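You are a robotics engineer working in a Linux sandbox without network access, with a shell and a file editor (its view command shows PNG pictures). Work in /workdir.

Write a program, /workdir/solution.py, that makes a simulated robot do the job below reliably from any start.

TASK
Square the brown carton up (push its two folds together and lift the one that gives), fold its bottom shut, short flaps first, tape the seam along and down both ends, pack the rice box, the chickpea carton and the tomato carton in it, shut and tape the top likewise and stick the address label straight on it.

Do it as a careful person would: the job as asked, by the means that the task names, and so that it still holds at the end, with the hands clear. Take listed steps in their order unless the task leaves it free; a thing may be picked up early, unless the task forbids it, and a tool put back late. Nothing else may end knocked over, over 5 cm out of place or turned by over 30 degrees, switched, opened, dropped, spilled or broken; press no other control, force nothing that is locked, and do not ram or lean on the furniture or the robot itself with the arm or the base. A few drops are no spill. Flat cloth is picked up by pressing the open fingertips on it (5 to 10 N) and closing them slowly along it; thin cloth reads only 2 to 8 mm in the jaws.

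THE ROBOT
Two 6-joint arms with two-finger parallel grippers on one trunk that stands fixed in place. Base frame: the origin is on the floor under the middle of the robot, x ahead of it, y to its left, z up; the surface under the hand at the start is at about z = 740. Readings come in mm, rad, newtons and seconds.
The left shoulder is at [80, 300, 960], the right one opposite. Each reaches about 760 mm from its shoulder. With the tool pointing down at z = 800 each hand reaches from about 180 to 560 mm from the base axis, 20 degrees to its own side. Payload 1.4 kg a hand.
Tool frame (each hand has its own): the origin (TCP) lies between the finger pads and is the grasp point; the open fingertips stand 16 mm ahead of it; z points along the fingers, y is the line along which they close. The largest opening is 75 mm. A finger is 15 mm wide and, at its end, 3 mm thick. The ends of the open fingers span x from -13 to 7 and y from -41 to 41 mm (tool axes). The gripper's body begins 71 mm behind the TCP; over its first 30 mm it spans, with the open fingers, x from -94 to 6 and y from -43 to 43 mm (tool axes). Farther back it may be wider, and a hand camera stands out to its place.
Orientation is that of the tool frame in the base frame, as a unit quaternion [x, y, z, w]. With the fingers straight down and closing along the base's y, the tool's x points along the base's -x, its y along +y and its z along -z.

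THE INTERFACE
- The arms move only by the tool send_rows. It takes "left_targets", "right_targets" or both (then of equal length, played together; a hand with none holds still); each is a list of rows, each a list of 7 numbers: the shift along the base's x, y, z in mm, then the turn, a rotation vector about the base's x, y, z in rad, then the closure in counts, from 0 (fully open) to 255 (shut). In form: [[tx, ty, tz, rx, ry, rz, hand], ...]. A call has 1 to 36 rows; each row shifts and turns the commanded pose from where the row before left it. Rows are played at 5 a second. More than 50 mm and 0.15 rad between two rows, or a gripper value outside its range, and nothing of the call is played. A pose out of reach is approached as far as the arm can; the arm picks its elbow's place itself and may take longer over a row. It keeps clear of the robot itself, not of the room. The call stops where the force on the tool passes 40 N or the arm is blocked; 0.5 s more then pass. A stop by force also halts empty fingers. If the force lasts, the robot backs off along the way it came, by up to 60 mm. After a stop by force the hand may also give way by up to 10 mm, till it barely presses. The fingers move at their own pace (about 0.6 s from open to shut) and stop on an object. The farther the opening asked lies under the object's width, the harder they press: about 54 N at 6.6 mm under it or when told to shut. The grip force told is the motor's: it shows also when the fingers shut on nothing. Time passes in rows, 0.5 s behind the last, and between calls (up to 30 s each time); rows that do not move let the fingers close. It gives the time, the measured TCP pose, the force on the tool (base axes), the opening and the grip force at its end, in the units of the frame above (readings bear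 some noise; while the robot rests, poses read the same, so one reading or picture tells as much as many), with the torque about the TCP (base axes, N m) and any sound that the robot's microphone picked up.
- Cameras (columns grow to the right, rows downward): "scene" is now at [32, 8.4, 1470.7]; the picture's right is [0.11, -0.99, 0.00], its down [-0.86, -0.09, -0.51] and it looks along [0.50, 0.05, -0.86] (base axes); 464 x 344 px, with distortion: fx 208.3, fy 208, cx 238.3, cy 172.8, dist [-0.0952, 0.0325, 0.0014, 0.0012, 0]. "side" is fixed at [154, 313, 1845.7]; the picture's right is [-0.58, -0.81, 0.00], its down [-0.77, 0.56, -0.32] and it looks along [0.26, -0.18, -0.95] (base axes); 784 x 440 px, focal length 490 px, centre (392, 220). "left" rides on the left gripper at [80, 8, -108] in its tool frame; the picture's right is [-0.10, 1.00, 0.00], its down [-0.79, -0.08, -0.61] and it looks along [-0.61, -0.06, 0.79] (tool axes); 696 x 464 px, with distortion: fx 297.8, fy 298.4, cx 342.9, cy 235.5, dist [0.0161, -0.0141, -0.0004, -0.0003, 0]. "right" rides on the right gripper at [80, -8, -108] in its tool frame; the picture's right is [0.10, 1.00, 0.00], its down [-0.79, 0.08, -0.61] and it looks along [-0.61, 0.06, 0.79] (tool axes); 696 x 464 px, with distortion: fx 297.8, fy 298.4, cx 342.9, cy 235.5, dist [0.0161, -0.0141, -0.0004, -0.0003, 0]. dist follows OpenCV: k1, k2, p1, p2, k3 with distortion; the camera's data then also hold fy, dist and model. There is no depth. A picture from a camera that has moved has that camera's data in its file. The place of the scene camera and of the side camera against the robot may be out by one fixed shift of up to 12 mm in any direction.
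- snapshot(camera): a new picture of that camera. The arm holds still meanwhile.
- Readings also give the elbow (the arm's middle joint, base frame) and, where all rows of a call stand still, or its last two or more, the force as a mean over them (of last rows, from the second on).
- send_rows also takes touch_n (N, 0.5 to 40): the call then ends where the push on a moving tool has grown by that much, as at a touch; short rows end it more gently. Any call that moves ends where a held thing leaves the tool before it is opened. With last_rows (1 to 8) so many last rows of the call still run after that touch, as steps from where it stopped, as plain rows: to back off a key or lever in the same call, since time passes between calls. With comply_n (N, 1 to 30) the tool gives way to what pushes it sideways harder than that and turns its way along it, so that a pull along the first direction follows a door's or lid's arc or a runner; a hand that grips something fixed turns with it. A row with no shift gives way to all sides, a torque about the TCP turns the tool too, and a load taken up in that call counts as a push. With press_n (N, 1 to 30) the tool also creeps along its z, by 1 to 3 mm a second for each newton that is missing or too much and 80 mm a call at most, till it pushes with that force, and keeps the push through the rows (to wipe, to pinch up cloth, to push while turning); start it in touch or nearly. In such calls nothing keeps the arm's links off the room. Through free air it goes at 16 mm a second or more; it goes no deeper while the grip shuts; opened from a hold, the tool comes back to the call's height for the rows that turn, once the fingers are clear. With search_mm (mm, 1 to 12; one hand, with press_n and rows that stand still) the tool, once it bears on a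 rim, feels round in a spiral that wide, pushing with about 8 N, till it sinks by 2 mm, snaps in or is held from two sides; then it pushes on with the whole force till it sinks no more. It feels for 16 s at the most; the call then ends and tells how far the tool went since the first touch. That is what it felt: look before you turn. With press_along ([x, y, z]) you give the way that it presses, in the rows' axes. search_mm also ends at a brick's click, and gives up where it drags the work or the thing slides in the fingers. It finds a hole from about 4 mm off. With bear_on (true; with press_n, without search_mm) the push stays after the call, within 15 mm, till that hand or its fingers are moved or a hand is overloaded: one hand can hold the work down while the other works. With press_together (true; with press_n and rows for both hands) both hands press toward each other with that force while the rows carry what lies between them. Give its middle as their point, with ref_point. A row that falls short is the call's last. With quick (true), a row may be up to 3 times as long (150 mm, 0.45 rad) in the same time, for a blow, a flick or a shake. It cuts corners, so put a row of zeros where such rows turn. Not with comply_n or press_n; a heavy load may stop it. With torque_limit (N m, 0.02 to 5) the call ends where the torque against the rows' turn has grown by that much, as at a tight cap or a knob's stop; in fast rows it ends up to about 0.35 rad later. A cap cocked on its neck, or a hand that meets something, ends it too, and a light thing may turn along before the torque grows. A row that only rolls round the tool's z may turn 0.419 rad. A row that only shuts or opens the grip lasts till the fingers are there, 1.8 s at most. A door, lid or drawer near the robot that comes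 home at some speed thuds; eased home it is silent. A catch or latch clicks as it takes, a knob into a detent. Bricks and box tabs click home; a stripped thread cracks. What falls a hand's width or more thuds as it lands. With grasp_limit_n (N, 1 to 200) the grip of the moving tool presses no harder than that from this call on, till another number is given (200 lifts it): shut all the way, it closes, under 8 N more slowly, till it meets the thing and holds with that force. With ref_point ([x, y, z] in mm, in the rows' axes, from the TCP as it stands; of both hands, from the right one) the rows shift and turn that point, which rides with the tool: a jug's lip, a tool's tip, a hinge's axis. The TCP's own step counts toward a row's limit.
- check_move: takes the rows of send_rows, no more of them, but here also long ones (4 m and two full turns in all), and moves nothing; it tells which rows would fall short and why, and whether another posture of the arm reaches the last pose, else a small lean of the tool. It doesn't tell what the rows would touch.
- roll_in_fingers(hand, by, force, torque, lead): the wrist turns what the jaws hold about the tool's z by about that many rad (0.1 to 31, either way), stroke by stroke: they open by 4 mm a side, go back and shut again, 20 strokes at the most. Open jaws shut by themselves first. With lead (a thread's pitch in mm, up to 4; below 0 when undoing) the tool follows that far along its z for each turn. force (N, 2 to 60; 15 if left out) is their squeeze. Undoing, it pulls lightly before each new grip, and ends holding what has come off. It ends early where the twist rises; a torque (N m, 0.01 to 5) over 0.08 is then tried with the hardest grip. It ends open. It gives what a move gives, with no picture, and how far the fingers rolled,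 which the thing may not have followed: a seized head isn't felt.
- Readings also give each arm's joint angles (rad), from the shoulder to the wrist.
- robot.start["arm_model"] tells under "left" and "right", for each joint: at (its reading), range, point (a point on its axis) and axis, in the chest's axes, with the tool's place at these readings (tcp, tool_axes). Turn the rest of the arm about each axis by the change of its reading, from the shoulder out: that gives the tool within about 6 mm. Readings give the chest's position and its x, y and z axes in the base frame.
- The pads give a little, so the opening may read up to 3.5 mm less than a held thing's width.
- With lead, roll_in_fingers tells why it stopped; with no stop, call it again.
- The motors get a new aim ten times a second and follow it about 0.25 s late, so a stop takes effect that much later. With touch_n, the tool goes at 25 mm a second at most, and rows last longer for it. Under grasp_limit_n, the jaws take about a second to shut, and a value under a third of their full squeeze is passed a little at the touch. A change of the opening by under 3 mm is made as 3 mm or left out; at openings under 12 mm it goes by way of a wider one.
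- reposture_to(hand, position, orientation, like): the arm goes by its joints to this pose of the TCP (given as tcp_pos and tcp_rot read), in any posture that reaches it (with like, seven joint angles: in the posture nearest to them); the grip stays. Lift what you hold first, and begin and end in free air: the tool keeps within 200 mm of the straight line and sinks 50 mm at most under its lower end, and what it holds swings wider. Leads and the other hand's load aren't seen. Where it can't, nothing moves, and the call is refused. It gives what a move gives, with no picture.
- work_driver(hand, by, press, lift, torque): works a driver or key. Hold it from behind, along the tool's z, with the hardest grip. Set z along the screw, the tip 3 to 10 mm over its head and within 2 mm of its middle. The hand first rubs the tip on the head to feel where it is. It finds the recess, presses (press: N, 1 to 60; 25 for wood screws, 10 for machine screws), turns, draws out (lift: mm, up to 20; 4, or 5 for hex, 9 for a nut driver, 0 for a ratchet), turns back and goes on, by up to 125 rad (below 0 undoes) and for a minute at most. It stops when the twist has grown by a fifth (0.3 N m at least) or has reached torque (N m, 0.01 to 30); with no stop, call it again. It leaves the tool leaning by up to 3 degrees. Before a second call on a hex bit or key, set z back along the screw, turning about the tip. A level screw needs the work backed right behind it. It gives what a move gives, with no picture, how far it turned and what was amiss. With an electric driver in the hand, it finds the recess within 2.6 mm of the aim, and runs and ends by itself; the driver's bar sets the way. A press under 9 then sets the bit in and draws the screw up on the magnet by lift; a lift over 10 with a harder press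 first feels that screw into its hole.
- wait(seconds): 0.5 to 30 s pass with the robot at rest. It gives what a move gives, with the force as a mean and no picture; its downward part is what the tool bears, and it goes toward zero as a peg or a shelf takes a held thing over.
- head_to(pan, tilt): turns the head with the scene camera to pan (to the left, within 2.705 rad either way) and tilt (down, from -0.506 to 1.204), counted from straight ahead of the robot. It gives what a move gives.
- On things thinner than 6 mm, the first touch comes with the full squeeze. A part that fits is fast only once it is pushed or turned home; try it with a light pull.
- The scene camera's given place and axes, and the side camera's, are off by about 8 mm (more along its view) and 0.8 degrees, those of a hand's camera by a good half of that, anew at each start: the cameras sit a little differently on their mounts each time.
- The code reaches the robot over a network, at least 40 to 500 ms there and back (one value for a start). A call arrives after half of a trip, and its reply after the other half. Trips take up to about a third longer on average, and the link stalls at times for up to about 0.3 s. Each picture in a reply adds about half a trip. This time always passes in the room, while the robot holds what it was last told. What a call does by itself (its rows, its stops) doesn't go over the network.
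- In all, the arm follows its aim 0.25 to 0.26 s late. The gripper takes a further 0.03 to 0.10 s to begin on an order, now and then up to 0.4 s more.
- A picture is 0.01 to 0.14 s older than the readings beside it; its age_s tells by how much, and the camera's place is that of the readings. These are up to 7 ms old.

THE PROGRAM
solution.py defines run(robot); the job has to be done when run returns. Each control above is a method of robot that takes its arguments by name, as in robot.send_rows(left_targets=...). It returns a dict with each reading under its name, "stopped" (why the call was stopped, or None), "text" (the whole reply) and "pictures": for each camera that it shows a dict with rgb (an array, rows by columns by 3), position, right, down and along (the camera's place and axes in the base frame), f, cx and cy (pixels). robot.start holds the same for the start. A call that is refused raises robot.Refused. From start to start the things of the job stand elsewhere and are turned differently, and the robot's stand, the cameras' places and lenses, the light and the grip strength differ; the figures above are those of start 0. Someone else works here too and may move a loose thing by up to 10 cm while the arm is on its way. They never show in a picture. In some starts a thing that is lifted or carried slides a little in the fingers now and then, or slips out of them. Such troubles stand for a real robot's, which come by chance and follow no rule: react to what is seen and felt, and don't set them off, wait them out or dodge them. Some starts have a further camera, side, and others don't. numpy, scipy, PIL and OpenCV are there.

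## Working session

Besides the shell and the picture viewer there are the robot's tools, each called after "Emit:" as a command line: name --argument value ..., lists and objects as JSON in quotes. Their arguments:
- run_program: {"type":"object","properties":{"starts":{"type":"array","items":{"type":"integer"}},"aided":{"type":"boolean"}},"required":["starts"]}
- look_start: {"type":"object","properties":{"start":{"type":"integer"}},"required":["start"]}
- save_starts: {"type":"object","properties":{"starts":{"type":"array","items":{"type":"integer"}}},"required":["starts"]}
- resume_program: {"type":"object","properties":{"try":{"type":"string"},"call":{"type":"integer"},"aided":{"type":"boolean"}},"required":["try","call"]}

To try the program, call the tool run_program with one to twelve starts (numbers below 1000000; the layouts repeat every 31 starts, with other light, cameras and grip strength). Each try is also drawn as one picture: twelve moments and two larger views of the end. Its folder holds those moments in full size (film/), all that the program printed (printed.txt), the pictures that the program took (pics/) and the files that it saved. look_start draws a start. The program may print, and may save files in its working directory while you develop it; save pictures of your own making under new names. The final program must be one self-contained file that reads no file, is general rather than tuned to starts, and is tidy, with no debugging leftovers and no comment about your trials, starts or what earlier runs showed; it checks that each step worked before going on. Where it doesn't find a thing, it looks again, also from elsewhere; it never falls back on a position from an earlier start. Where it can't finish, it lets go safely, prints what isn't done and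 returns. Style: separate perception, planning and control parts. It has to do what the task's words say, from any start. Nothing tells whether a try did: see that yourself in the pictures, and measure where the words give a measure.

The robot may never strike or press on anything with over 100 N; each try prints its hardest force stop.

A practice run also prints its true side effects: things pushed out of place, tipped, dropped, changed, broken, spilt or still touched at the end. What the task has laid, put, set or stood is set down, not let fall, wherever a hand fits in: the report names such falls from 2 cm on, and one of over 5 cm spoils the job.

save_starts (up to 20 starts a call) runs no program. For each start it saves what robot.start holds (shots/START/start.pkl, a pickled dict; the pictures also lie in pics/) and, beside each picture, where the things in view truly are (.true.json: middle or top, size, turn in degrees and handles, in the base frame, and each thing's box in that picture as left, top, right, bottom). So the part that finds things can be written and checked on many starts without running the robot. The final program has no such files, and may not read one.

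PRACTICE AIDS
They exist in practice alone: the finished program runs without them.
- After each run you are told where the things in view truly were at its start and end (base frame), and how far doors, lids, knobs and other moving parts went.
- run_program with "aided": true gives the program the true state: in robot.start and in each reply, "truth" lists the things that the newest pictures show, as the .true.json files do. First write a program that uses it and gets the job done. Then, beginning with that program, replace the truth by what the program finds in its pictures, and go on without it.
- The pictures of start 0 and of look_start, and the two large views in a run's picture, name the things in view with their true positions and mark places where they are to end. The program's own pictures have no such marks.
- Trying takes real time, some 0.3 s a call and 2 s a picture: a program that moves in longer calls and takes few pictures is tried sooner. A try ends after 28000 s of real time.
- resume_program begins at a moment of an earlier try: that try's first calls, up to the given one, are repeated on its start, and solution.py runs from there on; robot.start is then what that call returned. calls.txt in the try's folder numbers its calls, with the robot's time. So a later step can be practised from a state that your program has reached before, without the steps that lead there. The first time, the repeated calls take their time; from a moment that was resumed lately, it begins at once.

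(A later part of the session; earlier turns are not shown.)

```bash
cd /workdir && cat src/30_job.py
```

```text
# ---------------------------------------------------------------- control: the steps of the job

class Job:
    """Each step looks first at what is there, so that it can be tried again."""

    def __init__(self, robot):
        self.room = Room()
        self.hands = Hands(robot, self.room)
        self.eyes = Eyes(self.hands, self.room)
        self.holding = {}  # hand: the thing's name, the grasp and where the hand took the thing
        self.fallen = set()  # the things that have slipped from a hand and are not seen to yet
        self.packing = {}  # the grasp and the pitch of each item that has been on its way into the carton
        self.gun_home = None  # where the head saw the gun at first, and where the hand took it
        self.workplace = self.turning = None

    def steps(self):
        return [("find the things", self.survey),
                ("make room", self.make_room),
                ("square the carton", self.square),
                ("stand it bottom up", self.stand),
                ("fold the short bottom flaps", self.fold_short),
                ("fold the long bottom flaps", self.fold_long),
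                ("tape the bottom", self.tape),
                ("turn the carton over", self.turn_over),
                ("spread the short top flaps", self.spread),
                *[("pack the " + name, lambda name=name: self.pack(name)) for name in ITEMS],
                ("shut the top", self.shut_top),
                ("tape the top", self.tape),
                ("stick the label on", self.label)]

    def persist(self, step, tries=3):
        """Tries a step again where it fails; a slip counts as half a try."""
        for again in itertools.count():
            try:
                if again:
                    self.let_go()
                return step()
            except (Failure, self.hands.robot.Refused) as failure:
                print('!!!', repr(failure))  # DEV
                tries -= 0.5 if isinstance(failure, Dropped) else 1
                if tries <= 0:
                    raise

    def let_go(self):
        """Puts back what the hands hold, takes them away, and looks for what fell from them and for the carton."""
        H = self.hands
        for hand in HANDS:
            p, R = H.pose(hand)
            if np.linalg.norm(p - REST[hand][0]) > 30:
                H.go(hand, (p - R[:, 2] * 20 + EZ * 35, R), speed=80)
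                H.settle(hand)
        for hand in HANDS:
            if len(H.held[hand]):
                with contextlib.suppress(Dropped):
                    self.put(hand, self.holding[hand][2])
        self.rest(*HANDS)
        if self.workplace:
            self.eyes.find_carton()
        while self.holding:
            name, _, self.room.poses[name] = self.holding.popitem()[1]
            self.fallen.add(name)
        for name in sorted(self.fallen):
            self.lay_down(name)
            self.fallen.remove(name)

    def rest(self, *hands):
        for hand in hands:
            if np.linalg.norm(self.hands.pose(hand)[0] - REST[hand][0]) > 30:
                self.hands.settle(hand)
                self.hands.move(hand, REST[hand])

    def survey(self):
        for hand in HANDS:
            if hand not in self.eyes.mounts:
                self.eyes.check_hand(hand)
        self.rest(*HANDS)
        self.eyes.survey()

    # ---- things in one hand

    def reach_for(self, name, planner):
        """Brings the hand over a thing, looking twice on the way. Gives the plan and the tool's pose for the grasp."""
        H, hand = self.hands, HAND_FOR[name]
        H.set_opening(hand, 60 if name == GUN else 75)
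        for within, sheen in ((35, 0), (50, 0), (50, 60)):
            plan = planner().checked()
            H.move(hand, drawn_back(compose(self.room.poses[name], plan.grasp), 75))
            seen = self.eyes.close_up(hand, name, within, sheen)
            if seen is not None:
                H.go(hand, drawn_back(compose(seen, plan.grasp), 48), speed=120, rest=1)
                H.settle(hand)
                seen = self.eyes.close_up(hand, name, within, sheen)
            if seen is not None:
                return plan, compose(seen, plan.grasp)
            self.rest(hand)
            self.eyes.find(name)
        raise Failure("the %s is not under the hand" % name)

    def pick(self, name, planner):
        """Takes a thing by the grasp of a plan, which is made anew if the thing is not where it was. Gives the plan."""
        H, room, hand = self.hands, self.room, HAND_FOR[name]
        plan, tool = self.reach_for(name, planner)
        H.go(hand, drawn_back(tool, 35), speed=80, rest=1)
        if name == GUN:
            tool = self.over_table(hand, tool)
        reached = H.go(hand, tool, speed=80, rest=1)
        width = H.grip(hand, 0, rest=4, grasp_limit_n=200 if name == GUN else 45) if reached else 0
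        if name in ITEMS and abs(width + 1 - room.sizes[name][2]) < 5:
            room.lay_on_side(name)
        elif abs(width + 1 - 2 * room.parts(name)[0].half[1]) < 7:
            (p, R), seen = inverse(plan.grasp), room.poses.pop(name)
            self.holding[hand] = name, plan.grasp, compose(tool, (p, R))
            if name == GUN and self.gun_home is None:
                self.gun_home = seen, self.holding[hand][2]
            H.load(hand, room.spheres(name, (p, R)), [(EZ * GUN_WEIGHT, p + R @ GUN_MASS_CENTRE) if name == GUN else (EZ * 2.5, p)])
            H.go(hand, raised(tool, 70), speed=120)
            return plan
        H.grip(hand, 75)
        H.go(hand, raised(tool, 75))
        raise Failure("the %s is not in the fingers as it should be" % name)

    def over_table(self, hand, tool):
        """Feels for the table on both sides of the gun's handle; gives the grasp with the fingertips just over it."""
        H = self.hands
        H.go(hand, drawn_back(tool, -30), touch_n=6)
        higher = H.pose(hand)[0][2] + 6 - tool[0][2]
        print('   table felt', round(higher, 1))  # DEV
        return drawn_back(tool, higher) if higher < 28 else tool

    def set_down(self, hand, tool, opening):
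        """Lowers what the hand holds till it rests, and opens."""
        H = self.hands
        H.go(hand, raised(tool, 12), speed=120, rest=1)
        H.settle(hand)
        H.go(hand, raised(tool, -22), touch_n=4)
        print('   rests', H.pose(hand)[0][2] - tool[0][2])  # DEV
        H.load(hand)
        H.set_opening(hand, opening)
        H.go(hand, H.pose(hand), rest=3)
        del self.holding[hand]

    def put(self, hand, place):
        H, (name, grasp, _) = self.hands, self.holding[hand]
        tool = compose(place, grasp)
        H.move(hand, raised(tool, 65))
        self.set_down(hand, tool, 60 if name == GUN else 75)
        self.room.poses[name] = place
        H.go(hand, raised(tool, 75), speed=150)
        H.settle(hand)

    def relocate(self, name, planner):
        self.put(HAND_FOR[name], self.pick(name, planner).place)
        self.rest(HAND_FOR[name])
        self.eyes.find(name)

    def clear_away(self, name, keep_clear):
        room = self.room
        if room.gap(name, keep_clear) < 12:
            if best_fitness(room, name, room.poses[name], grasps_of(room, name)) < 0.1:
                self.ready(name, grasps_of(room, name), keep_clear)
            self.relocate(name, lambda: Parking(room, name, working_grasps(room, name), keep_clear, for_now=True))

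    def make_room(self):
        room = self.room
        self.workplace = fittest((Workplace(room, *place) for place in Workplace.PLACES), 0.5).checked()
        print('   workplace', np.append(self.workplace.flat.centre[:2], self.workplace.flat.psi))  # DEV
        keep_clear = self.workplace.keep_clear
        self.clear_away(CHICKPEA, keep_clear)
        self.clear_away(RICE, keep_clear)
        for_gun = Parking(room, GUN, [TAPING_GRASP], keep_clear)
        if for_gun.fit <= 0:
            for_gun = Parking(room.imagined(room.carton, TOMATO), GUN, [TAPING_GRASP], keep_clear, for_now=True).checked()
        with_gun = np.vstack([keep_clear, room.spheres(GUN, for_gun.place) + vec(0, 0, 0, 20)])
        if Parking(room, TOMATO, [], with_gun, for_now=True).fit <= 0:
            self.clear_away(GUN, keep_clear)
        self.clear_away(TOMATO, with_gun)
        self.clear_away(GUN, keep_clear)

    def make_way(self, name, planner):
        """Gives a plan for a thing; the carton is moved aside first if it keeps the plan from fitting."""
        room, c = self.room, self.room.carton
        if planner(room).fit <= 0 and room.carton_in_way:
            thing = room.spheres(name, room.poses[name])
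            for y, x in itertools.product((-230, 40), (460, max(room.edge + 100, 390), 520)):
                goal = c.but(xy=(x, y), psi=90)
                if clearance(thing, between(c, goal, 0.5).parts() + goal.parts()) > min(20, clearance(thing, c.parts())) and \
                        clearance(goal.box.spheres(), room.boxes("carton", "table", name)) > 10 and \
                        planner(room.imagined(goal)).fit > 0 and carrying(room, goal).fit > 0.1:
                    self.bring(goal)
                    self.rest(*HANDS)
                    break
        return planner(room)

    def draw_near(self, name, wanted):
        """Slides a thing that lies out of a grasp's reach towards the arm."""
        H, hand = self.hands, HAND_FOR[name]
        plan = self.make_way(name, lambda room: Fetching(room, name, wanted)).checked()
        H.set_opening(hand, 0)
        H.move(hand, raised(plan.path[0], 50))
        level = self.touch_down(hand, plan.path[0])
        H.go(hand, pressed(raised(plan.path[0], level), plan.PUSH), speed=40, rest=1)
        H.go(hand, *[raised(pose, level) + ([(plan.pull, TIP)],) for pose in plan.path], speed=50, rest=1)
        p = H.pose(hand)[0]
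        H.go(hand, (p + EZ * 10, plan.path[-1][1]), (p + EZ * 70, plan.path[-1][1]), speed=120)
        self.rest(hand)
        self.eyes.find(name)

    def lay_down(self, name):
        """Looks for a thing that fell, and turns it till it lies as it should."""
        for _ in range(6 if name == GUN else 1):
            if not self.eyes.askew(name):
                break
            print('   askew', self.room.poses[name][0], self.room.poses[name][1][2])  # DEV
            if posture_of(self.room.poses[name]) is FACE_DOWN:
                self.upend_gun()
            elif name == GUN:
                self.topple(name, self.make_way(name, lambda room: Toppling(room, name)).checked())
            elif Toppling(self.room, name).fit > 0:
                self.topple(name, Toppling(self.room, name))
        self.eyes.on_table(name)

    def topple(self, name, plan):
        H, hand = self.hands, HAND_FOR[name]
        H.set_opening(hand, 0)
        H.move(hand, raised(plan.path[0], 70))
        H.go(hand, plan.path[0], speed=80, rest=1)
        H.go(hand, *plan.path[1:], raised(plan.path[-1], 70), speed=60)
        self.rest(hand)

    def upend_gun(self):
        H, room = self.hands, self.room
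        self.ready(GUN, grasps_of(room, GUN))
        plan = self.pick(GUN, lambda: Upending(room))
        tool = compose(plan.place, plan.grasp)
        H.move("right", raised(tool, 65))
        self.set_down("right", tool, 68)
        room.poses[GUN] = plan.place
        self.eyes.peek()  # DEV
        H.go("right", plan.away(H.pose("right")), speed=40)
        H.shift("right", EZ * 80, speed=120)
        self.rest("right")

    def ready(self, name, wanted, keep_clear=Workplace.ZONE):
        """Looks for a thing and, if none of the wanted grasps can take it there, brings it where one can."""
        room = self.room
        self.eyes.find(name)
        for _ in range(6):
            if best_fitness(room, name, room.poses[name], wanted) > 0.15:
                return
            if Parking(room, name, wanted, keep_clear).fit <= 0 and self.clear_for(name, wanted, keep_clear):
                continue
            if Parking(room, name, wanted, keep_clear, for_now=True).fit > 0:
                self.relocate(name, lambda: Parking(room, name, wanted, keep_clear, for_now=True))
            else:
                self.draw_near(name, wanted)
        raise Failure("the %s cannot be taken" % name)

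    def clear_for(self, name, wanted, keep_clear):
        """Takes away a neighbour that keeps a thing from the wanted grasps or from a place for them. False if none does."""
        room = self.room
        for other in [other for other in room.poses if other != name and HAND_FOR.get(other) == HAND_FOR[name]]:
            without, place = room.imagined(room.carton, other), room.poses[name]
            if best_fitness(without, name, place, wanted) <= 0.15:
                parking = Parking(without, name, wanted, keep_clear)
                if parking.fit <= 0:
                    continue
                place = parking.place
            around = np.vstack([keep_clear, room.spheres(name, place) + vec(0, 0, 0, 35)])
            if room.gap(other, around) < 12 and Parking(room, other, [], around, for_now=True).fit > 0:
                self.clear_away(other, around)
                return True
        return False

    def return_gun(self):
        room = self.room
        if self.gun_home is None:
            return
        seen, home = self.gun_home
        for shift in range(0, 200, 20):
            place = room.carton.but(xy=room.carton.centre + EY * shift, psi=90 if shift else room.carton.psi)
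            if clearance(room.spheres(GUN, seen), place.parts()) > 35:
                break
        self.bring(place)
        self.rest(*HANDS)
        self.ready(GUN, [g for g in grasps_of(room, GUN) if grasp_fitness(room, GUN, home, g) > 0.1] or grasps_of(room, GUN))
        self.relocate(GUN, lambda: Moving(room, GUN, home))
        if np.linalg.norm(room.poses[GUN][0] - seen[0]) > 30:
            raise Failure("the tape gun is not back in its place")

    # ---- the carton

    def confirm(self, *states):
        """Finds the carton, with the arms out of the way if need be; it has to be in the first of these states."""
        if self.eyes.find_carton(*states) != 0:
            self.rest(*HANDS)
            found = self.eyes.find_carton(*states)
            if found != 0:
                raise Failure("the carton is not to be seen" if found is None else "the carton has not followed")

    def approach(self, planner):
        """Takes the hands to where a plan for the carton begins; plans anew if the carton is not where it was."""
        H = self.hands
        for tried in range(3):
            plan = planner().checked()
            for hand, path in plan.paths.items():
                H.set_opening(hand, plan.opening)
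                H.move(hand, path[0])
            if tried == 2 or not self.eyes.carton_moved():
                return plan
            self.rest(*HANDS)
            self.confirm()

    def touch_down(self, hand, pose):
        """Brings a fingertip down on what lies at that pose; gives how much higher its readings are there."""
< truncated lines 317-515 >
...carton.short == 0:
            self.bring_for(Filling, Filling.PLACES, 0.6)
        paths = self.approach(lambda: Spreading(room)).paths
        H.play(paths, speed=90, rest=1)
        H.play({h: [raised(paths[h][-2], 20), raised(paths[h][-3], 70)] for h in HANDS}, speed=120)
        H.settle(*HANDS)
        before, room.carton = room.carton, room.carton.but(short=Carton.SPREAD)
        self.rest(*HANDS)
        self.confirm(room.carton, before)

    def shut_top(self):
        if self.room.carton.long[0] == 0:
            self.fold_over_items()
        self.fold_long()

    def fold_over_items(self):
        """The items leave room to crease the left short flap only; the right one is held till a long flap covers it."""
        H, room = self.hands, self.room
        paths = self.approach(lambda: Creasing(room, np.linspace(-76, 85, 10), 28)).paths
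        c = room.carton
        hold, deep = short_flap_path("right", c, [97], 28)[0], short_flap_path("left", c, (100, 118, 135, 152) + Creasing.HOME)
        plan = Folding(room.imagined(c.but(short=Carton.CREASED)), -1, 0, -25, hold).checked()
        H.play(paths, speed=90)
        H.go("right", hold, speed=50)
        H.bear("right", hold, 15)
        self.arrived("right", hold, "short")
        H.go("left", *deep, speed=70, rest=2)
        self.eyes.peek()  # DEV
        H.go("left", *deep[::-1], raised(short_flap_path("left", c, [60])[0], 70), speed=120)
        H.settle("left")
        room.carton = plan.carton
        H.move("left", plan.paths["left"][0])
        H.go("left", plan.paths["left"][1], speed=70)
        H.play({"left": plan.arc[:4], "right": plan.against(H.goal["right"], 15)[:4]}, speed=70)
        self.eyes.peek()  # DEV
        H.go("right", hold, (hold[0] - hold[1][:, 2] * 140, hold[1]), speed=140)
        H.settle("right")
        H.go("left", *plan.arc[4:], speed=70)
        self.crease(plan)

    # ---- packing

    def pack(self, name):
        H, room, hand = self.hands, self.room, HAND_FOR[name]
        if name in self.packing and not self.eyes.on_table(name) and self.packed(name):
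            return
        self.ready(name, working_grasps(room, name))
        self.confirm()
        if max(option[0] for option in Packing.options(room, name)) < 0.2:
            self.bring_for(Filling, Filling.PLACES, 0.6)
        self.packing[name] = self.pick(name, lambda: Packing(room, name)).choice
        way = Packing.way(room, name, *self.packing[name])
        H.move(hand, way[0])
        if self.eyes.carton_moved():
            raise Failure("the carton is no longer where it was")
        H.go(hand, *way[1:-1], speed=110)
        self.set_down(hand, way[-1], H.opening(hand) + 8)
        H.go(hand, *way[-2:0:-1], speed=120)
        H.settle(hand)
        if not self.packed(name):
            raise Failure("the %s is not in the carton" % name)

    def packed(self, name):
        """Looks into the carton for an item."""
        hand, c = HAND_FOR[name], self.room.carton
        self.hands.move(hand, Packing.way(self.room, name, *self.packing[name])[1])
        share = self.eyes.share(hand, COLOUR_OF[name], c.inside().corners())
        print('   share', name, round(share, 3))  # DEV
        self.rest(hand)
        self.confirm()
        if share < 0.02 or self.room.carton.distance(c) > 40:
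            return False
        self.room.poses.pop(name, None)
        return True

    # ---- tape and label

    def tape(self):
        H, room = self.hands, self.room
        if room.poses[GUN][0][0] > room.carton.centre[0] + 100 or room.poses[GUN][0][1] > -400:
            self.clear_away(GUN, Workplace.AROUND)
        self.bring_for(Taping, Taping.PLACES, 0.5)
        self.ready(GUN, [TAPING_GRASP])
        self.confirm()
        self.pick(GUN, lambda: Taking(room, GUN, TAPING_GRASP))
        strip = Strip(H, self.eyes, Taping(room).checked())
        strip.run()
        self.put("right", self.holding["right"][2])
        self.rest("right")
        self.eyes.find(GUN)
        self.confirm(room.carton, room.carton.untaped())
        if self.eyes.taped_share() < 0.9:
            raise Failure("the tape does not cover the seam")

    def take_label(self, plan):
        H = self.hands
        H.set_opening("left", 26)
        H.move("left", plan.taking(self.room.poses[FEEDER], 45, 85))
        label = self.eyes.label_close_up(self.room.poses[FEEDER])
        if label is None:
            raise Failure("the label is not before the hand")
        H.go("left", plan.taking(label, 40, 50), speed=80, rest=1)
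        H.settle("left")
        label = self.eyes.label_close_up(label) or label
        H.go("left", plan.taking(label, 30), speed=80, rest=1)
        H.settle("left")
        for back in (0, 5, 10):
            H.go("left", plan.taking(label, back), speed=50, rest=1)
            if H.grip("left", 0, grasp_limit_n=30) < 2:
                break
            H.grip("left", 26)
        else:
            H.go("left", plan.taking(label, 40), speed=80)
            raise Failure("the feeder is between the fingers")
        H.picture("left")  # DEV
        if not (H.go("left", plan.taking(label, back, 25), speed=30) and H.go("left", plan.taking(label, back, 90), speed=60)):
            raise Dropped("the label has left the fingers")
        if self.eyes.share("left", "white", FEEDER_PARTS[1].moved(label).corners()) > 0.5:
            H.grip("left", 26)
            raise Failure("the label has not come off")

    def label(self):
        H, room = self.hands, self.room
        self.confirm()
        if self.eyes.find_label() is not None:
            return
        self.eyes.find(FEEDER)
        plan = Labelling(room).checked()
        self.take_label(plan)
        H.move("left", plan.laying(100))
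        H.go("left", plan.laying(70, -13), speed=60, rest=1)
        H.settle("left")
        H.picture("scene")  # DEV
        H.go("left", *[plan.laying(z, -13 * min(z / 48, 1) ** 2) for z in (60, 45, 30, 15, 6)], speed=40)
        H.picture("scene")  # DEV
        H.set_opening("right", 0)
        H.move("right", raised(plan.pressing(-35, 0), 40))
        level = self.touch_down("right", plan.pressing(-35, 0))
        H.go("right", pressed(raised(plan.pressing(-35, 0), level), 5), speed=40)
        H.grip("left", 14)
        H.go("left", plan.laying(8, 30), speed=20)
        H.go("left", plan.laying(40, 80), speed=80)
        self.rest("left")
        H.picture("scene")  # DEV
        for spot in ((-42, 22), (-42, -22), (0, -22), (0, 22), (42, 22), (42, -22)):
            H.shift("right", EZ * 22, speed=100)
            H.go("right", raised(plan.pressing(*spot), level + 12), speed=100)
            H.go("right", raised(plan.pressing(*spot), level - 12), touch_n=4)
            H.goal["right"] = H.pose("right")
        H.shift("right", EZ * 50, speed=100)
        self.rest("right")
        self.confirm()
        if self.eyes.find_label() is None:
            raise Failure("the label is not on the carton")


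class Strip:
    """Lays one strip of tape with the gun that the right hand holds."""

    def __init__(self, hands, eyes, plan):
        self.hands, self.eyes, self.plan = hands, eyes, plan
        self.begun = False

    def run(self):
        H = self.hands
        self.begin()
        try:
            self.first_half()
            self.second_half()
        except Failure:
            H.play({hand: [H.pose(hand)] for hand in HANDS}, speed=80)
            self.free_left()
            H.settle("right")
            H.go("right", *self.plan.off(H.pose("right")), speed=120)
            H.settle("right")
            raise
        self.cut()

    def free_left(self):
        """Lifts the left hand off the carton and takes it away."""
        H = self.hands
        if np.linalg.norm(H.pose("left")[0] - REST["left"][0]) > 30:
            H.go("left", H.goal["left"], raised(H.goal["left"], 45), speed=100)
            H.settle("left")
            H.move("left", REST["left"])

    def roll(self, *steps, **options):
        """Low on a wall the tape may part on the end of the other strip, which does no harm."""
        self.hands.go("right", *[self.plan.at(*step) for step in steps], **options)
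        roller(self, self.plan)  # DEV
        if self.begun and steps[-1][1] > -35 and "snap" in self.hands.heard():
            raise Failure("the tape has parted")

    def steady(self, step):
        """Brings the free roller to a place, against the pull of the tape."""
        self.roll(step, speed=40, rest=1)
        self.hands.settle("right")
        self.roll(step, speed=40, rest=1)

    def miss(self, along, height):
        return self.plan.roller(self.hands.pose("right")) - vec(along, 0, height)

    def correct(self, axis, along, height):
        """Corrects the roller's readings on one axis by the place where it is known to touch; gives by how much."""
        miss = self.miss(along, height)
        self.plan.offset[axis] += miss[axis]
        if abs(self.plan.offset[axis] - self.plan.USUAL_OFFSET[axis]) > 48 or np.linalg.norm(miss) > 42:
            raise Failure("the roller is not on the carton")
        return abs(miss[axis])

    def feel(self, axis, step):
        """Pushes the roller against the carton till it stays where it is expected."""
        for _ in range(3):
            self.roll(step, speed=30, rest=1)
            if self.correct(axis, *step[:2]) < 8:
                return
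        raise Failure("the carton gives way to the roller")

    def line_up(self):
        """Corrects the roller's readings by where it is seen."""
        plan = self.plan
        roller = plan.roller(self.hands.pose("right"))
        seen = self.eyes.find_roller(plan.carton, plan.carton.point(*roller + EZ * plan.carton.rim))
        if seen is not None:
            plan.offset[:2] += roller[:2] - seen

    def begin(self):
        """Finds the roller's height on the table, holds the long flaps down and sets the roller in line with the seam."""
        H, plan = self.hands, self.plan
        H.move("right", plan.beside(60))
        H.go("right", plan.beside(18), speed=80, rest=1)
        H.settle("right")
        H.go("right", plan.beside(-35), touch_n=4)
        plan.offset[2] += plan.roller(H.pose("right"))[2] - plan.roller(plan.beside(0))[2]
        roller(self, self.plan)  # DEV
        self.line_up()
        H.go("right", plan.beside(30), plan.at(-plan.WALL - 45, 10, plan.FIRST_NOSE), speed=100, rest=1)
        H.settle("right")
        H.set_opening("left", 75)
        H.move("left", plan.on_seam(80, 56))
        H.go("left", plan.on_seam(48, 47), *[pressed(plan.on_seam(z, tilt), force) for z, tilt, force in
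                                             ((25, 42, 4), (2, 40, 10))], speed=50)
        H.bear("left", plan.on_seam(0, 40), 16)
        self.roll((-plan.WALL - 22, 0, plan.FIRST_NOSE), speed=80, rest=1)
        self.line_up()

    def lay(self, start, end, speed, slack=False):
        """Rolls on to the end. If the tape is not heard to run, the roller is set on anew at the start, and harder.
        slack: the tape may have been drawn out already."""
        back = unit(vec(*start[3])) * (-10, 10)
        for harder in (1.0, 1.3):
            if harder > 1:
                print('   NO RIP')  # DEV
                self.roll(*[(*np.add(step[:2], back), step[2]) for step in (end, start)], start[:3], speed=40)
                self.roll((*start[:3], np.multiply(start[3], harder)), speed=30, rest=1)
            push = np.multiply(end[3], harder)
            self.roll((*end[:3], push), speed=speed, rest=1)
            sounds, short = self.hands.heard(), self.miss(*end[:2])[2]
            if end[1] < start[1] and short > 3:
                self.roll((end[0], end[1] - min(short, 20), end[2], push), speed=speed, rest=1)
                sounds += self.hands.heard()
            if "rip" in (sounds if self.begun else sounds.rpartition("snap")[2]):
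                self.begun = True
                return
        if not slack:
            raise Failure("the tape does not run")

    def first_half(self):
        H, plan, r = self.hands, self.plan, ROLLER_RADIUS
        wall, tail, nose, corner = -plan.WALL, -plan.TAIL, plan.FIRST_NOSE, -Carton.END + 16
        self.roll((wall - 22, 0, nose), (wall - 22, tail, nose), speed=80, rest=1)
        self.roll((wall + 6, tail, nose), speed=30)
        self.feel(0, (wall, tail, nose, plan.RIGHT_WALL))
        self.lay((wall, tail, nose, plan.RIGHT_WALL), (wall, -12, nose, plan.RIGHT_WALL), 22)
        self.roll((wall, -6, nose, (4, 0)), (wall, -2, nose, (1, 0)), speed=30)
        for height in (r + 12, r + 24):
            self.roll((wall - 2, height, nose), (corner + 5, height - 2, nose), speed=40, rest=1)
            if self.miss(corner, height)[0] > -9:
                break
        self.roll((corner + 5, r - 4, nose), speed=30, rest=1)
        self.feel(2, (corner, r, nose, plan.TOP))
        self.line_up()
        self.lay((corner, r, nose, plan.TOP), self.stop(0), 40)
        self.eyes.peek()  # DEV
        H.go("left", plan.on_seam(5, 40), plan.on_seam(60, 50), speed=100)
        H.settle("left")
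        H.room.carton = plan.carton.taped()
        H.move("left", REST["left"])

    def stop(self, k):
        along, nose = self.plan.stops[k]
        return along, ROLLER_RADIUS, nose, self.plan.TOP

    def second_half(self):
        H, plan, r = self.hands, self.plan, ROLLER_RADIUS
        end, wall, level = Carton.END, plan.WALL, plan.level
        self.roll(self.stop(1), speed=60)
        for k in range(1, len(plan.stops)):
            if k > 1:
                self.lay(self.stop(k - 1), self.stop(k), 50)
            self.feel(2, self.stop(k))
            self.line_up()
        H.set_opening("left", 0)
        H.move("left", raised(plan.hold, 35))
        H.go("left", plan.hold, pressed(plan.hold, 18), speed=50, rest=1)
        if self.miss(end, r)[0] < -11:
            self.roll((end - 7, r, level, plan.TOP), speed=30)
        self.roll((end - 4, r, level, (0, 1)), (wall + 10, r + 2, level - 3), speed=40)
        top, bottom = (wall, -19, level - 7, plan.LEFT_WALL), (wall, -plan.TAIL, level - 13, plan.LEFT_WALL)
        self.steady((wall + 12, *top[1:3]))
        H.play({"left": [plan.bracing(plan.hold)], "right": [plan.at(wall - 3, *top[1:3])]}, speed=30)
        self.feel(0, top)
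        self.eyes.peek()  # DEV
        self.lay(top, bottom, 22, slack=True)
        self.eyes.peek()  # DEV
        H.play({"left": [pressed(plan.hold, 18)], "right": [plan.at(wall + 10, *bottom[1:3])]}, speed=40)
        self.free_left()

    def cut(self):
        """Drawn away from the wall, the tape parts at the blade."""
        wall, tail = self.plan.WALL, self.plan.TAIL
        self.hands.go("right", *[self.plan.at(*step) for step in (
            (wall + 20, -tail, 50), (wall + 60, 20 - tail, 35), (wall + 60, 70, 20))], speed=120)
        print('   cut:', self.hands.heard())  # DEV
        self.hands.settle("right")
```

```bash
cd /workdir && grep -n "^class \|^def " src/15_plans.py && sed -n '/^def gun_on_edge/,/^$/p' src/*.py && sed -n '/^class Toppling/,/^class Fetching/p;/^class Upending/,/^class [A-Z]/p' src/15_plans.py | head -150; cat t3.py
```

```text
5:def fitness(hand, poses, opening, boxes, held=NOTHING):
13:class Plan:
30:def fittest(plans, enough=0.7):
40:def between(start, goal, k):
45:def leaning(hand, point, lean):
50:def along_seam(hand, carton, tilt, lean):
56:def pressed(pose, force):
63:def grasp_from_above(point, lean, yaw=0):
71:def grasps_of(room, name):
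80:def grasp_fitness(room, name, pose, grasp):
86:def best_fitness(room, name, pose, grasps):
90:class Taking(Plan):
95:class Moving(Plan):
104:def working_grasps(room, name):
114:def behind_resting_arm(box):
119:class Parking(Plan):
149:class Fetching(Plan):
175:class Toppling(Plan):
199:class Upending(Plan):
224:class Dragging(Plan):
241:class Squaring(Plan):
304:class Clamping(Plan):
342:class Standing(Clamping):
373:class Carrying(Clamping):
400:def carrying(room, goal):
406:class Workplace(Plan):
426:class Turning(Plan):
443:def short_flap_path(hand, carton, angles, across=0.0, first=(60, 10, 0)):
453:class Creasing(Plan):
475:class Spreading(Plan):
487:class Bending(Plan):
510:class Folding(Plan):
551:class HeldFolding(Folding):
566:def long_flap_fit(room, away):
572:class Closing(Plan):
584:class Packing(Plan):
621:class Filling(Plan):
632:def turned(pose, yaw):
638:class Taping(Plan):
719:class Labelling(Plan):
def gun_on_edge(roll, nose_up):
    """The pose of the gun that stands on its roll, in the frame in which it would lie."""
    R = turn(EY, -nose_up) @ turn(EX, roll)
    return EZ * (ROLL_RADIUS - GUN_HEIGHT) - R @ GUN_PARTS[1].centre, R

class Toppling(Plan):
    """A fingertip that rises through the top of a standing thing lays it down, the gun on its plate if that can be."""

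    def __init__(self, room, name):
        hand, others = HAND_FOR[name], room.boxes(name, "table")
        part = room.parts(name)[name == GUN].moved(room.poses[name])
        top = raised(part.pose, part.centre[2] - TABLE)[0]

        def space(way):
            lands = (part.centre + way * (top[2] - TABLE - 20)) * vec(1, 1, 0) + EZ * (TABLE + 25)
            return min(max(clearance(np.append(lands, 30)[None], others), 6), lands[0] - room.edge - 30 + 60 * min(way[0], 0) * (name == GUN)) / 60

        def path(side, lean, roll):
            way, tool = part.axes[:, 2] * side, leaning(hand, top, lean) @ turn(EZ, roll)
            return [tool_at(tool, top + way * d - EZ * under) for d, under in ((-65, 42), (-40, 42), (-5, 8), (60, 2))]

        def score(choice):
            side, lean, roll = choice
            fit = min(0.6, space(part.axes[:, 2] * side), fitness(hand, path(*choice) + [raised(p, 70) for p in path(*choice)], 0, others))
            return fit * (1 - lean / 100 - abs(roll) / 5000) * (0.05 if name == GUN and side > 0 else 1)

        self.path = path(*self.choose(itertools.product((-1, 1), range(0, 60, 5), (-90, 0, 90)), score))


class Upending(Plan):
class Upending(Plan):
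    """The gun that lies on its face is taken by its handle and stood on its edge, where it can be toppled on its plate."""
    """The gun that lies on its face is taken by its handle and stood on its edge, where it can be toppled on its plate."""
    STANDING = compose((EY * 100, np.eye(3)), gun_on_edge(-102, 14))  # in the frame in which it will lie
    STANDING = compose((EY * 100, np.eye(3)), gun_on_edge(-102, 14))  # in the frame in which it will lie


    def __init__(self, room):
    def __init__(self, room):
        grasps = [g for g in grasps_of(room, GUN) if grasp_fitness(room, GUN, room.poses[GUN], g) > 0.05]
        grasps = [g for g in grasps_of(room, GUN) if grasp_fitness(room, GUN, room.poses[GUN], g) > 0.05]
        after = room.imagined(room.carton)
        after = room.imagined(room.carton)
        after.poses[GUN] = compose(room.poses[GUN], FACE_DOWN)
        after.poses[GUN] = compose(room.poses[GUN], FACE_DOWN)
        for place in Parking.places(after, GUN, 0.3, grasps_of(after, GUN), Workplace.ZONE, 14) if grasps else ():
        for place in Parking.places(after, GUN, 0.3, grasps_of(after, GUN), Workplace.ZONE, 14) if grasps else ():
            self.place = after.poses[GUN] = compose(place, self.STANDING)
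            self.place = after.poses[GUN] = compose(place, self.STANDING)
            for self.grasp in grasps:
            for self.grasp in grasps:
                tool = compose(self.place, self.grasp)
                tool = compose(self.place, self.grasp)
                self.fit = fitness("right", [tool, raised(tool, 65), self.away(tool), raised(self.away(tool), 80)], 30, room.boxes(GUN))
                self.fit = fitness("right", [tool, raised(tool, 65), self.away(tool), raised(self.away(tool), 80)], 30, room.boxes(GUN))
                if self.fit > 0.3 and clearance(room.spheres(GUN, self.place), room.boxes(GUN, "table")) > 35 \
                if self.fit > 0.3 and clearance(room.spheres(GUN, self.place), room.boxes(GUN, "table")) > 35 \
                        and Toppling(after, GUN).fit > 0.25:
                        and Toppling(after, GUN).fit > 0.25:
                    return
                    return
        self.fit = 0.0
        self.fit = 0.0


    @staticmethod
    @staticmethod
    def away(tool):
    def away(tool):
        return tool[0] - tool[1][:, 2] * vec(70, 70, 0), tool[1]
        return tool[0] - tool[1][:, 2] * vec(70, 70, 0), tool[1]




# ---- opening the carton
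# ---- opening the carton


class Dragging(Plan):
class Dragging(Plan):
    """Two fingertips pressed on the flat carton slide it over the table; it stays behind them a little."""
    LAG = 12.0

    def __init__(self, room, goal):
        way = [between(room.carton, goal, k) for k in np.linspace(0, 1 + self.LAG / room.carton.distance(goal), 6)]
        boxes, self.paths = room.boxes("table", "carton"), {}
        for hand, spots in (("left", (70, 95, 40)), ("right", (-240, -265, -200))):
            def path(choice):
                points = [c.point(choice[0], -choice[1], TABLE + 12) for c in way]
                poses = [tool_at(leaning(hand, p, choice[2]), p) for p in points]
                return [raised(poses[0], 50)] + poses + [raised(poses[-1], 60)]

            self.paths[hand] = path(self.choose(itertools.product(spots, (0, 20, 35), (5, 12, 20)),
                                                lambda c: fitness(hand, path(c), 0, boxes) - c[2] / 200))


class Squaring(Plan):
    """Fingertip paths that raise the flat carton: the left tip at the fold that stays down, the right at the other."""
    OUTSIDE, BEYOND = 25.0, 139.0

    def __init__(self, room):
        self.carton = room.carton
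        boxes = room.boxes("table", "carton")

        def score(hand, **choice):
            vars(self).update(choice)
            return fitness(hand, self.sweep(hand), 0, boxes)

        self.lean = self.choose((15, 20, 8), lambda c: score("left", lean=c))
        self.swing = self.choose(range(0, 60, 5), lambda c: score("right", swing=c))
        self.paths = {hand: self.sweep(hand) for hand in HANDS}

    def tool(self, hand, tilt):
        c = self.carton
        R = turn(c.ahead, -SIDE[hand] * tilt)
        R = R @ turn(c.left, -self.lean) if hand == "left" else turn(EZ, -self.swing) @ R
        return R @ frame(-EZ, c.left)

    def spoke(self, angle):
        """The direction of the end walls when the carton is open by that angle."""
        return EZ * np.sin(np.radians(angle)) - self.carton.left * np.cos(np.radians(angle))

    def fold(self, hand, angle):
        c = self.carton
        low = c.point(c.LENGTH / 2, 0, TABLE)
        return low if hand == "left" else low - c.left * c.LENGTH + self.spoke(angle) * c.WIDTH + EZ * c.BOARD

    def at(self, hand, angle):
        tilts = (36, 36, 45, 45) if hand == "left" else (45, 55, 55, 45)
        return tool_at(self.tool(hand, np.interp(angle, (0, 30, 90, 120), tilts)), self.fold(hand, angle))

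    def outside(self, hand):
        """Where a fingertip comes down to the table."""
        point = self.fold(hand, 0) + self.carton.left * SIDE[hand] * self.OUTSIDE
        return tool_at(self.at(hand, 0)[1], vec(point[0], point[1], TABLE))

    def squeezing(self, hand, drift, angle, force):
        """A waypoint at which the fingertips push the folds together. drift: where the fold was felt, less where it was seen."""
        line = unit(self.fold("left", angle) - self.fold("right", angle))
        p, R = self.at(hand, angle)
        if hand == "left":
            return p + drift, R, [(-line * vec(1, 1, 0) * force - EZ * (2 + 0.15 * force), TIP)]
        return p + drift - EZ * min(angle, 6), R, [(line * force, TIP)]

    def span(self, angle):
        return np.linalg.norm(self.fold("left", angle) - self.fold("right", angle))

    def bending(self, drift, angle, force, back=0.0):
        """A waypoint at which the right fingertips bend the walls past square, so that they stay square."""
        p, R = self.at("right", angle)
        return p + drift + self.spoke(angle) * back, R, [(-(self.spoke(angle) + EZ) / 2 * force, TIP)]

    def sweep(self, hand):
        return [raised(self.outside(hand), 60), self.outside(hand)] + \
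exec(open('/workdir/ev.py').read())
import time
def P(x,y,h,post=FLAT):
    R=turn(EZ,h); p=vec(x,y,769)-R@post[0]*vec(1,1,0); return compose((p,R),post)
post=Room().postures(GUN)
open_=dict(tip=90,short=92,long=(50,50))
cases={'423':(272,P(570,-523,62,FACE_DOWN),Carton((465,-108),95,tip=270,shut=2)),
'430':(270,P(673,-577,88,post[0]),Carton((453,-111),99,tip=90,shut=1)),
'420':(268,P(466,50,-79),Carton((461,-230),93,tip=90,shut=1)),
'420b':(268,P(466,150,-79),Carton((461,-120),93,tip=90,shut=1)),
'420c':(268,P(466,150,-79,FACE_DOWN),Carton((461,-120),93,tip=90,shut=1)),
'420d':(268,P(466,150,-79,post[0]),Carton((461,-120),93,tip=90,shut=1)),
'419':(224,P(640,-364,142),Carton((451,-111),98,**open_)),
'221':(270,P(717,-365,164,post[1]),Carton((462,-112),95,**open_)),
'366':(250,P(579,-280,126,post[3]),Carton((445,-55),113,**open_)),
'249':(270,P(593,-365,17),Carton((462,-12),95,tip=270,shut=2)),
'332':(270,P(479,-565,85,post[1]),Carton((462,-112),95,**open_)),
'371':(270,P(566,-669,-147),Carton((462,-112),95,**open_))}
def mkroom(e,pose,c):
    room=Room(); room.edge=e; room.carton=c; room.poses={GUN:pose,TOMATO:(vec(380,-500,759),turn(EZ,40)),FEEDER:(vec(600,280,815),turn(EZ,-110))}; return room
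if __name__=='__main__':
  for k,(e,pose,c) in cases.items():
    room=mkroom(e,pose,c); t0=time.time()
    for back in (1,0):
        if not back: room.edge=e; B=Room.boxes; room.boxes=lambda *w: [b for b in B(room,*w) if abs(b.centre[2]-TABLE-200)>1]
        if posture_of(pose) is FACE_DOWN:
            u=Upending(room); r=('upend',round(u.fit,2),np.round([grasp_fitness(room,GUN,pose,g) for g in grasps_of(room,GUN)],2))+((u.place[0].round(),round(heading(u.place[1][:,0]))) if u.fit>0 else ())
        elif pose[1][2,2]<0.7:
            u=Toppling(room,GUN); r=('topple',round(u.fit,3),'plate' if (u.path[-1][0]-u.path[0][0])@pose[1][:,2]<0 else 'face')
        else: r=('lying',[round(grasp_fitness(room,GUN,pose,g),2) for g in grasps_of(room,GUN)],round(Fetching(room,GUN,[TAPING_GRASP]).fit,2))
        print(k,'sign' if back else 'none',r,round(time.time()-t0,1))
  for g in grasps_of(mkroom(*cases['420']),GUN):
    pose=P(400,-400,20 if g[1][0,0]<0 else 200); s=spheres_at('right',[compose(pose,g)],60)[0]; print(round(clearance(s,[p.moved(pose) for p in GUN_PARTS[1:]])),end=' ')
  print()
  for x,y,h in ((480,-480,62),(450,-550,20),(430,-450,-30),(400,-600,150),(450,-420,-120),(500,-450,0)):
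    for c in (Carton((465,-108),95,tip=270,shut=2),Carton((465,-108),95,**open_)):
      for e in (230,360):
        room=mkroom(e,P(x,y,h,FACE_DOWN),c); room.poses[TOMATO]=(vec(e+60,-420,759),turn(EZ,90)); t0=time.time(); u=Upending(room)
        print((x,y,h),e,round(best_fitness(room,GUN,room.poses[GUN],grasps_of(room,GUN)),2),round(u.fit,2),(u.place[0].round(),round(heading(u.place[1][:,0]))) if u.fit>0 else (),round(time.time()-t0,1))
```

```bash
cd /workdir && cat src/12_things.py; cat src/40_run.py
```

```text
# ---------------------------------------------------------------- planning: the things of the job

RICE, CHICKPEA, TOMATO, GUN, FEEDER = "rice box", "chickpea carton", "tomato carton", "tape gun", "label feeder"
ITEMS = {RICE: (135, 56, 40), CHICKPEA: (125, 56, 42), TOMATO: (95, 54, 38)}
HAND_FOR = {RICE: "left", CHICKPEA: "left", TOMATO: "right", GUN: "right"}

# The gun's frame, as it lies: x to its nose, z up, the origin in the middle of its outline.
GUN_PARTS = [Box((-89, -17, 0), (128, 26, 36)), Box((36, 7.5, 0), (104, 104, 58)), Box((112, -30, 0), (82, 62, 58))]
GUN_HEIGHT, GUN_WEIGHT, GUN_MASS_CENTRE = 29.0, 4.4, vec(20, 0, 0)
ROLLER, ROLLER_RADIUS, ROLL_RADIUS = vec(141.5, -50.5, 0), 12.0, 55.0
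GUN_PLATE = np.array([(135, -42, -28), (50, 24, -28), (-52, 24, -28), (-52, -32, -28), (120, -52, -28)])
FLAT, FACE_DOWN = (np.zeros(3), np.eye(3)), (np.zeros(3), turn(EX, 180))

# The feeder in the frame of the label that lies on it: y away from the label's free end.
LABEL = (76.0, 114.0)
FEEDER_HEIGHT = 75.0
FEEDER_PARTS = [Box((0, 26, -37.5), (120, 118, 75)), Box((0, 0, 0), LABEL + (3,))]


def gun_on_edge(roll, nose_up):
    """The pose of the gun that stands on its roll, in the frame in which it would lie."""
    R = turn(EY, -nose_up) @ turn(EX, roll)
    return EZ * (ROLL_RADIUS - GUN_HEIGHT) - R @ GUN_PARTS[1].centre, R


def posture_of(pose):
    """On which side a thing lies."""
    return FACE_DOWN if pose[1][2, 2] < -0.7 else FLAT


class Carton:
    """The carton's measures and where it is. Its frame: x along the seams, y from its top to its bottom."""
    LENGTH, WIDTH, BOARD, FLAP = 240.0, 170.0, 3.5, 85.0
    LONG_HINGE, END = 50.5, 123.5

    SPREAD, CREASED, BENT, FOLDED = -48.0, 92.0, 40.0, 50.0  # the angles to which flaps spring back

    def __init__(self, xy, psi, tip=0, flat=False, shut=0, short=0.0, long=(0.0, 0.0), skew=0.0):
        """psi: heading of its x. tip: 0, 180 or 360 on a side, 90 bottom up, 270 upright. shut: how many ends are taped.
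        short, long: how far the upper flaps are folded in, of the long ones the near one first.
        skew: how far the end walls are out of square, as they can be till a flap is folded."""
        self.psi, self.tip, self.flat, self.shut, self.short, self.long = psi, tip, flat, shut, short, long
        self.limp = not (flat or shut or short)
        self.skew = skew * self.limp
        self.folded, self.open = min(long) > 0, (tip, shut) in ((90, 0), (270, 1))
        self.left = turn(EZ, psi)[:, 0]
        self.ahead = np.cross(self.left, EZ)
        self.axes = turn(EZ, psi) @ turn(EX, tip)
        flaps = [self.BOARD / 2 if shut > k else 68.0 if self.folded and shut == k else self.FLAP for k in (0, 1)]
        bottom, top = self.LONG_HINGE + vec(*flaps)
        if flat:
            self.local = Box((-self.WIDTH / 2, 0, 0), (self.LENGTH + self.WIDTH, bottom + top, 14))
        else:
            self.local = Box((0, (bottom - top) / 2, 0),
                             (self.LENGTH + 2 * self.BOARD, bottom + top, self.WIDTH + 2 * self.BOARD))
        self.centre = vec(xy[0], xy[1], TABLE - np.min(self.local.corners() @ self.axes[2]))
        self.pose = self.centre, self.axes
        self.box = self.local.moved(self.pose)
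        self.rim = self.centre[2] + self.LONG_HINGE + self.BOARD / 2  # the upper face when it stands shut

    def but(self, **changes):
        return Carton(**{**dict(xy=self.centre, psi=self.psi, tip=self.tip, flat=self.flat, shut=self.shut,
                                short=self.short, long=self.long, skew=self.skew), **changes})

    def taped(self):
        return self.but(shut=1 if self.tip == 90 else 2, short=0.0, long=(0.0, 0.0))

    def untaped(self):
        return self.but(shut=0 if self.tip == 90 else 1, short=self.CREASED, long=(self.FOLDED,) * 2)

    def other_ways_up(self):
        return [self.but(tip=tip) for tip in ((90, 180, 270, 360) if self.shut else (0, 90)) if tip != self.tip]

    def with_long_flap(self, away, angle):
        return self.but(long=(self.long[0], angle) if away > 0 else (angle, self.long[1]))

    def distance(self, other):
        """How far a corner lies at most from that of the carton in another place."""
        return np.linalg.norm(self.box.corners() - other.box.corners(), axis=1).max()

    def point(self, left, ahead, height):
        """A point by its offsets from the carton's middle and its height in the base frame."""
        return self.centre * vec(1, 1, 0) + self.left * left + self.ahead * ahead + EZ * height

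    def offsets(self, point):
        """How far a point lies to the left of the middle of the upper face, ahead of it and over it."""
        d = point - self.point(0, 0, self.rim)
        return vec(d @ self.left, d @ self.ahead, d[2])

    def parts(self):
        overhang = Box(self.box.centre - self.left * self.overhang(self.WIDTH), 2 * self.box.half, self.box.axes)
        return [self.box] + [overhang] * (self.tip == 0) + [self.short_flap(side, self.short) for side in (1, -1) if self.short < 0]

    def overhang(self, height):
        """How far it leans out to the right at a height, while it lies on its side."""
        return max(height * np.sin(np.radians(self.skew)), 0.0) * (self.tip == 0)

    def solids(self):
        """The corners of its convex parts."""
        if self.flat:
            return [Box(self.point(-self.WIDTH / 2, 0, TABLE + 4), (2 * self.local.half[0] + 3, 2 * self.local.half[1], 8), self.psi).corners()]
        if self.open and not self.limp:
            flaps = [self.short_flap(side, self.short) for side in (1, -1)] + list(map(self.long_flap, (-1, 1), self.long))
            return [part.corners() for part in [self.body()] + flaps]
        corners = self.local.corners()
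        corners = corners + (corners[:, 2:] + self.local.half[2] * (self.tip == 0)) * (turn(EY, -self.skew) @ EZ - EZ)
        return [corners @ self.axes.T + self.centre]

    def body(self):
        """All of the standing carton that is below its upper flaps."""
        height = self.rim - TABLE
        return Box(self.point(0, 0, TABLE + height / 2), 2 * self.local.half * vec(1, 0, 0) + vec(0, self.WIDTH + 7, height), self.psi)

    def inside(self):
        return Box(self.point(0, 0, TABLE + 30), (self.LENGTH, self.WIDTH, 50), self.psi)

    def on_long_flap(self, away, angle, along, out):
        """A point of the upper far (away = 1) or near (away = -1) long flap when that is folded in by the angle."""
        up = EZ * np.cos(np.radians(angle)) - self.ahead * away * np.sin(np.radians(angle))
        return self.point(along, away * self.WIDTH / 2, self.rim - self.BOARD / 2) + up * out

    def on_short_flap(self, side, angle, across, out):
        """A point of the upper left (side = 1) or right (side = -1) short flap when that is folded in by the angle."""
        up = EZ * np.cos(np.radians(angle)) - self.left * side * np.sin(np.radians(angle))
        return self.point(side * self.LENGTH / 2, across, self.rim - 1.5 * self.BOARD) + up * out

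    def short_flap(self, side, angle):
        return Box(self.on_short_flap(side, angle, 0, self.FLAP / 2), (self.BOARD, self.WIDTH, self.FLAP),
                   turn(self.ahead, side * angle) @ turn(EZ, self.psi))

    def shell(self):
        """The walls and the flaps of the open carton."""
        height = 2 * self.LONG_HINGE
        return [part for k in (1, -1) for part in (
            Box(self.point(0, k * (self.WIDTH + self.BOARD) / 2, self.centre[2] + self.FLAP / 2),
                (self.LENGTH, self.BOARD, height + self.FLAP), self.psi),
            Box(self.point(k * (self.LENGTH + self.BOARD) / 2, 0, self.centre[2]), (self.BOARD, self.WIDTH, height), self.psi),
            self.short_flap(k, self.short))]

    def long_flap(self, away, angle):
        return Box(self.on_long_flap(away, angle, 0, self.FLAP / 2), (self.LENGTH, self.BOARD, self.FLAP),
                   turn(self.left, -away * angle) @ turn(EZ, self.psi))


class Room:
    """Where everything is believed to be."""
    FIXED = [Box((800, 0, TABLE - 100), (1200, 2400, 200)), Box((0, 0, 850), (320, 830, 84)),
             Box((0, 0, 1200), (70, 70, 700)), Box((60, 300, 930), (110, 110, 130)), Box((60, -300, 930), (110, 110, 130))]

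    def __init__(self):
        self.poses = {}
        self.sizes = dict(ITEMS)  # length, width and height as each item lies
        self.carton = None
        self.edge = 250.0  # the table's front
        self.sign = -330.0  # how far to the right the board at the back of the table reaches

    def imagined(self, carton, *without):
        """The room as it would be with that carton and without the named things."""
        room = copy.copy(self)
        room.carton, room.poses = carton, {name: pose for name, pose in self.poses.items() if name not in without}
        return room

    @property
    def carton_in_way(self):
        return self.carton is not None and not self.carton.flat

    def parts(self, name):
        return {GUN: GUN_PARTS, FEEDER: FEEDER_PARTS}.get(name) or [Box((0, 0, 0), self.sizes[name])]

    def boxes(self, *without):
        """The obstacles but for the named ones."""
        found = [part.moved(pose) for name, pose in self.poses.items() if name not in without for part in self.parts(name)]
        if "carton" not in without:
            found += self.carton.parts() if self.carton else [Box((600, 0, TABLE), (800, 1600, 160))]
        back = Box((self.edge + 600, (230 + self.sign) / 2, TABLE + 200), (400, 230 - self.sign, 400))
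        return found + [back] + self.FIXED[("table" in without):]

    def postures(self, name):
        """The other ways in which a thing can come to rest, as poses in the frame in which it would lie."""
        if name in ITEMS:
            return [(EZ * (self.sizes[name][0] - self.sizes[name][2]) / 2, turn(EY, 90))]
        return [gun_on_edge(*turns) for turns in ((90, 6), (-90, 20), (-90, -5), (-90, -30))] + [FACE_DOWN]

    def lay_on_side(self, name):
        length, width, height = self.sizes[name]
        self.sizes[name], self.poses[name] = (length, height, width), raised(self.poses[name], (width - height) / 2)

    def gap(self, name, spheres):
        return clearance(spheres, [part.moved(self.poses[name]) for part in self.parts(name)])

    def spheres(self, name, pose):
        return np.vstack([part.moved(pose).spheres() for part in self.parts(name)])


def run(robot):
    job = Job(robot)
    steps = job.steps()
    for k, (_, step) in enumerate(steps):
        try:
            job.persist(step)
        except Exception as failure:
            print("Not done: %s (%s)." % ("; ".join(name for name, _ in steps[k:]), failure))
            break
    for what, step in (("clear the hands", job.let_go), ("put the tape gun back", job.return_gun)):
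        try:
            job.persist(step)
        except Exception as failure:
            print("Not done: %s (%s)." % (what, failure))
```

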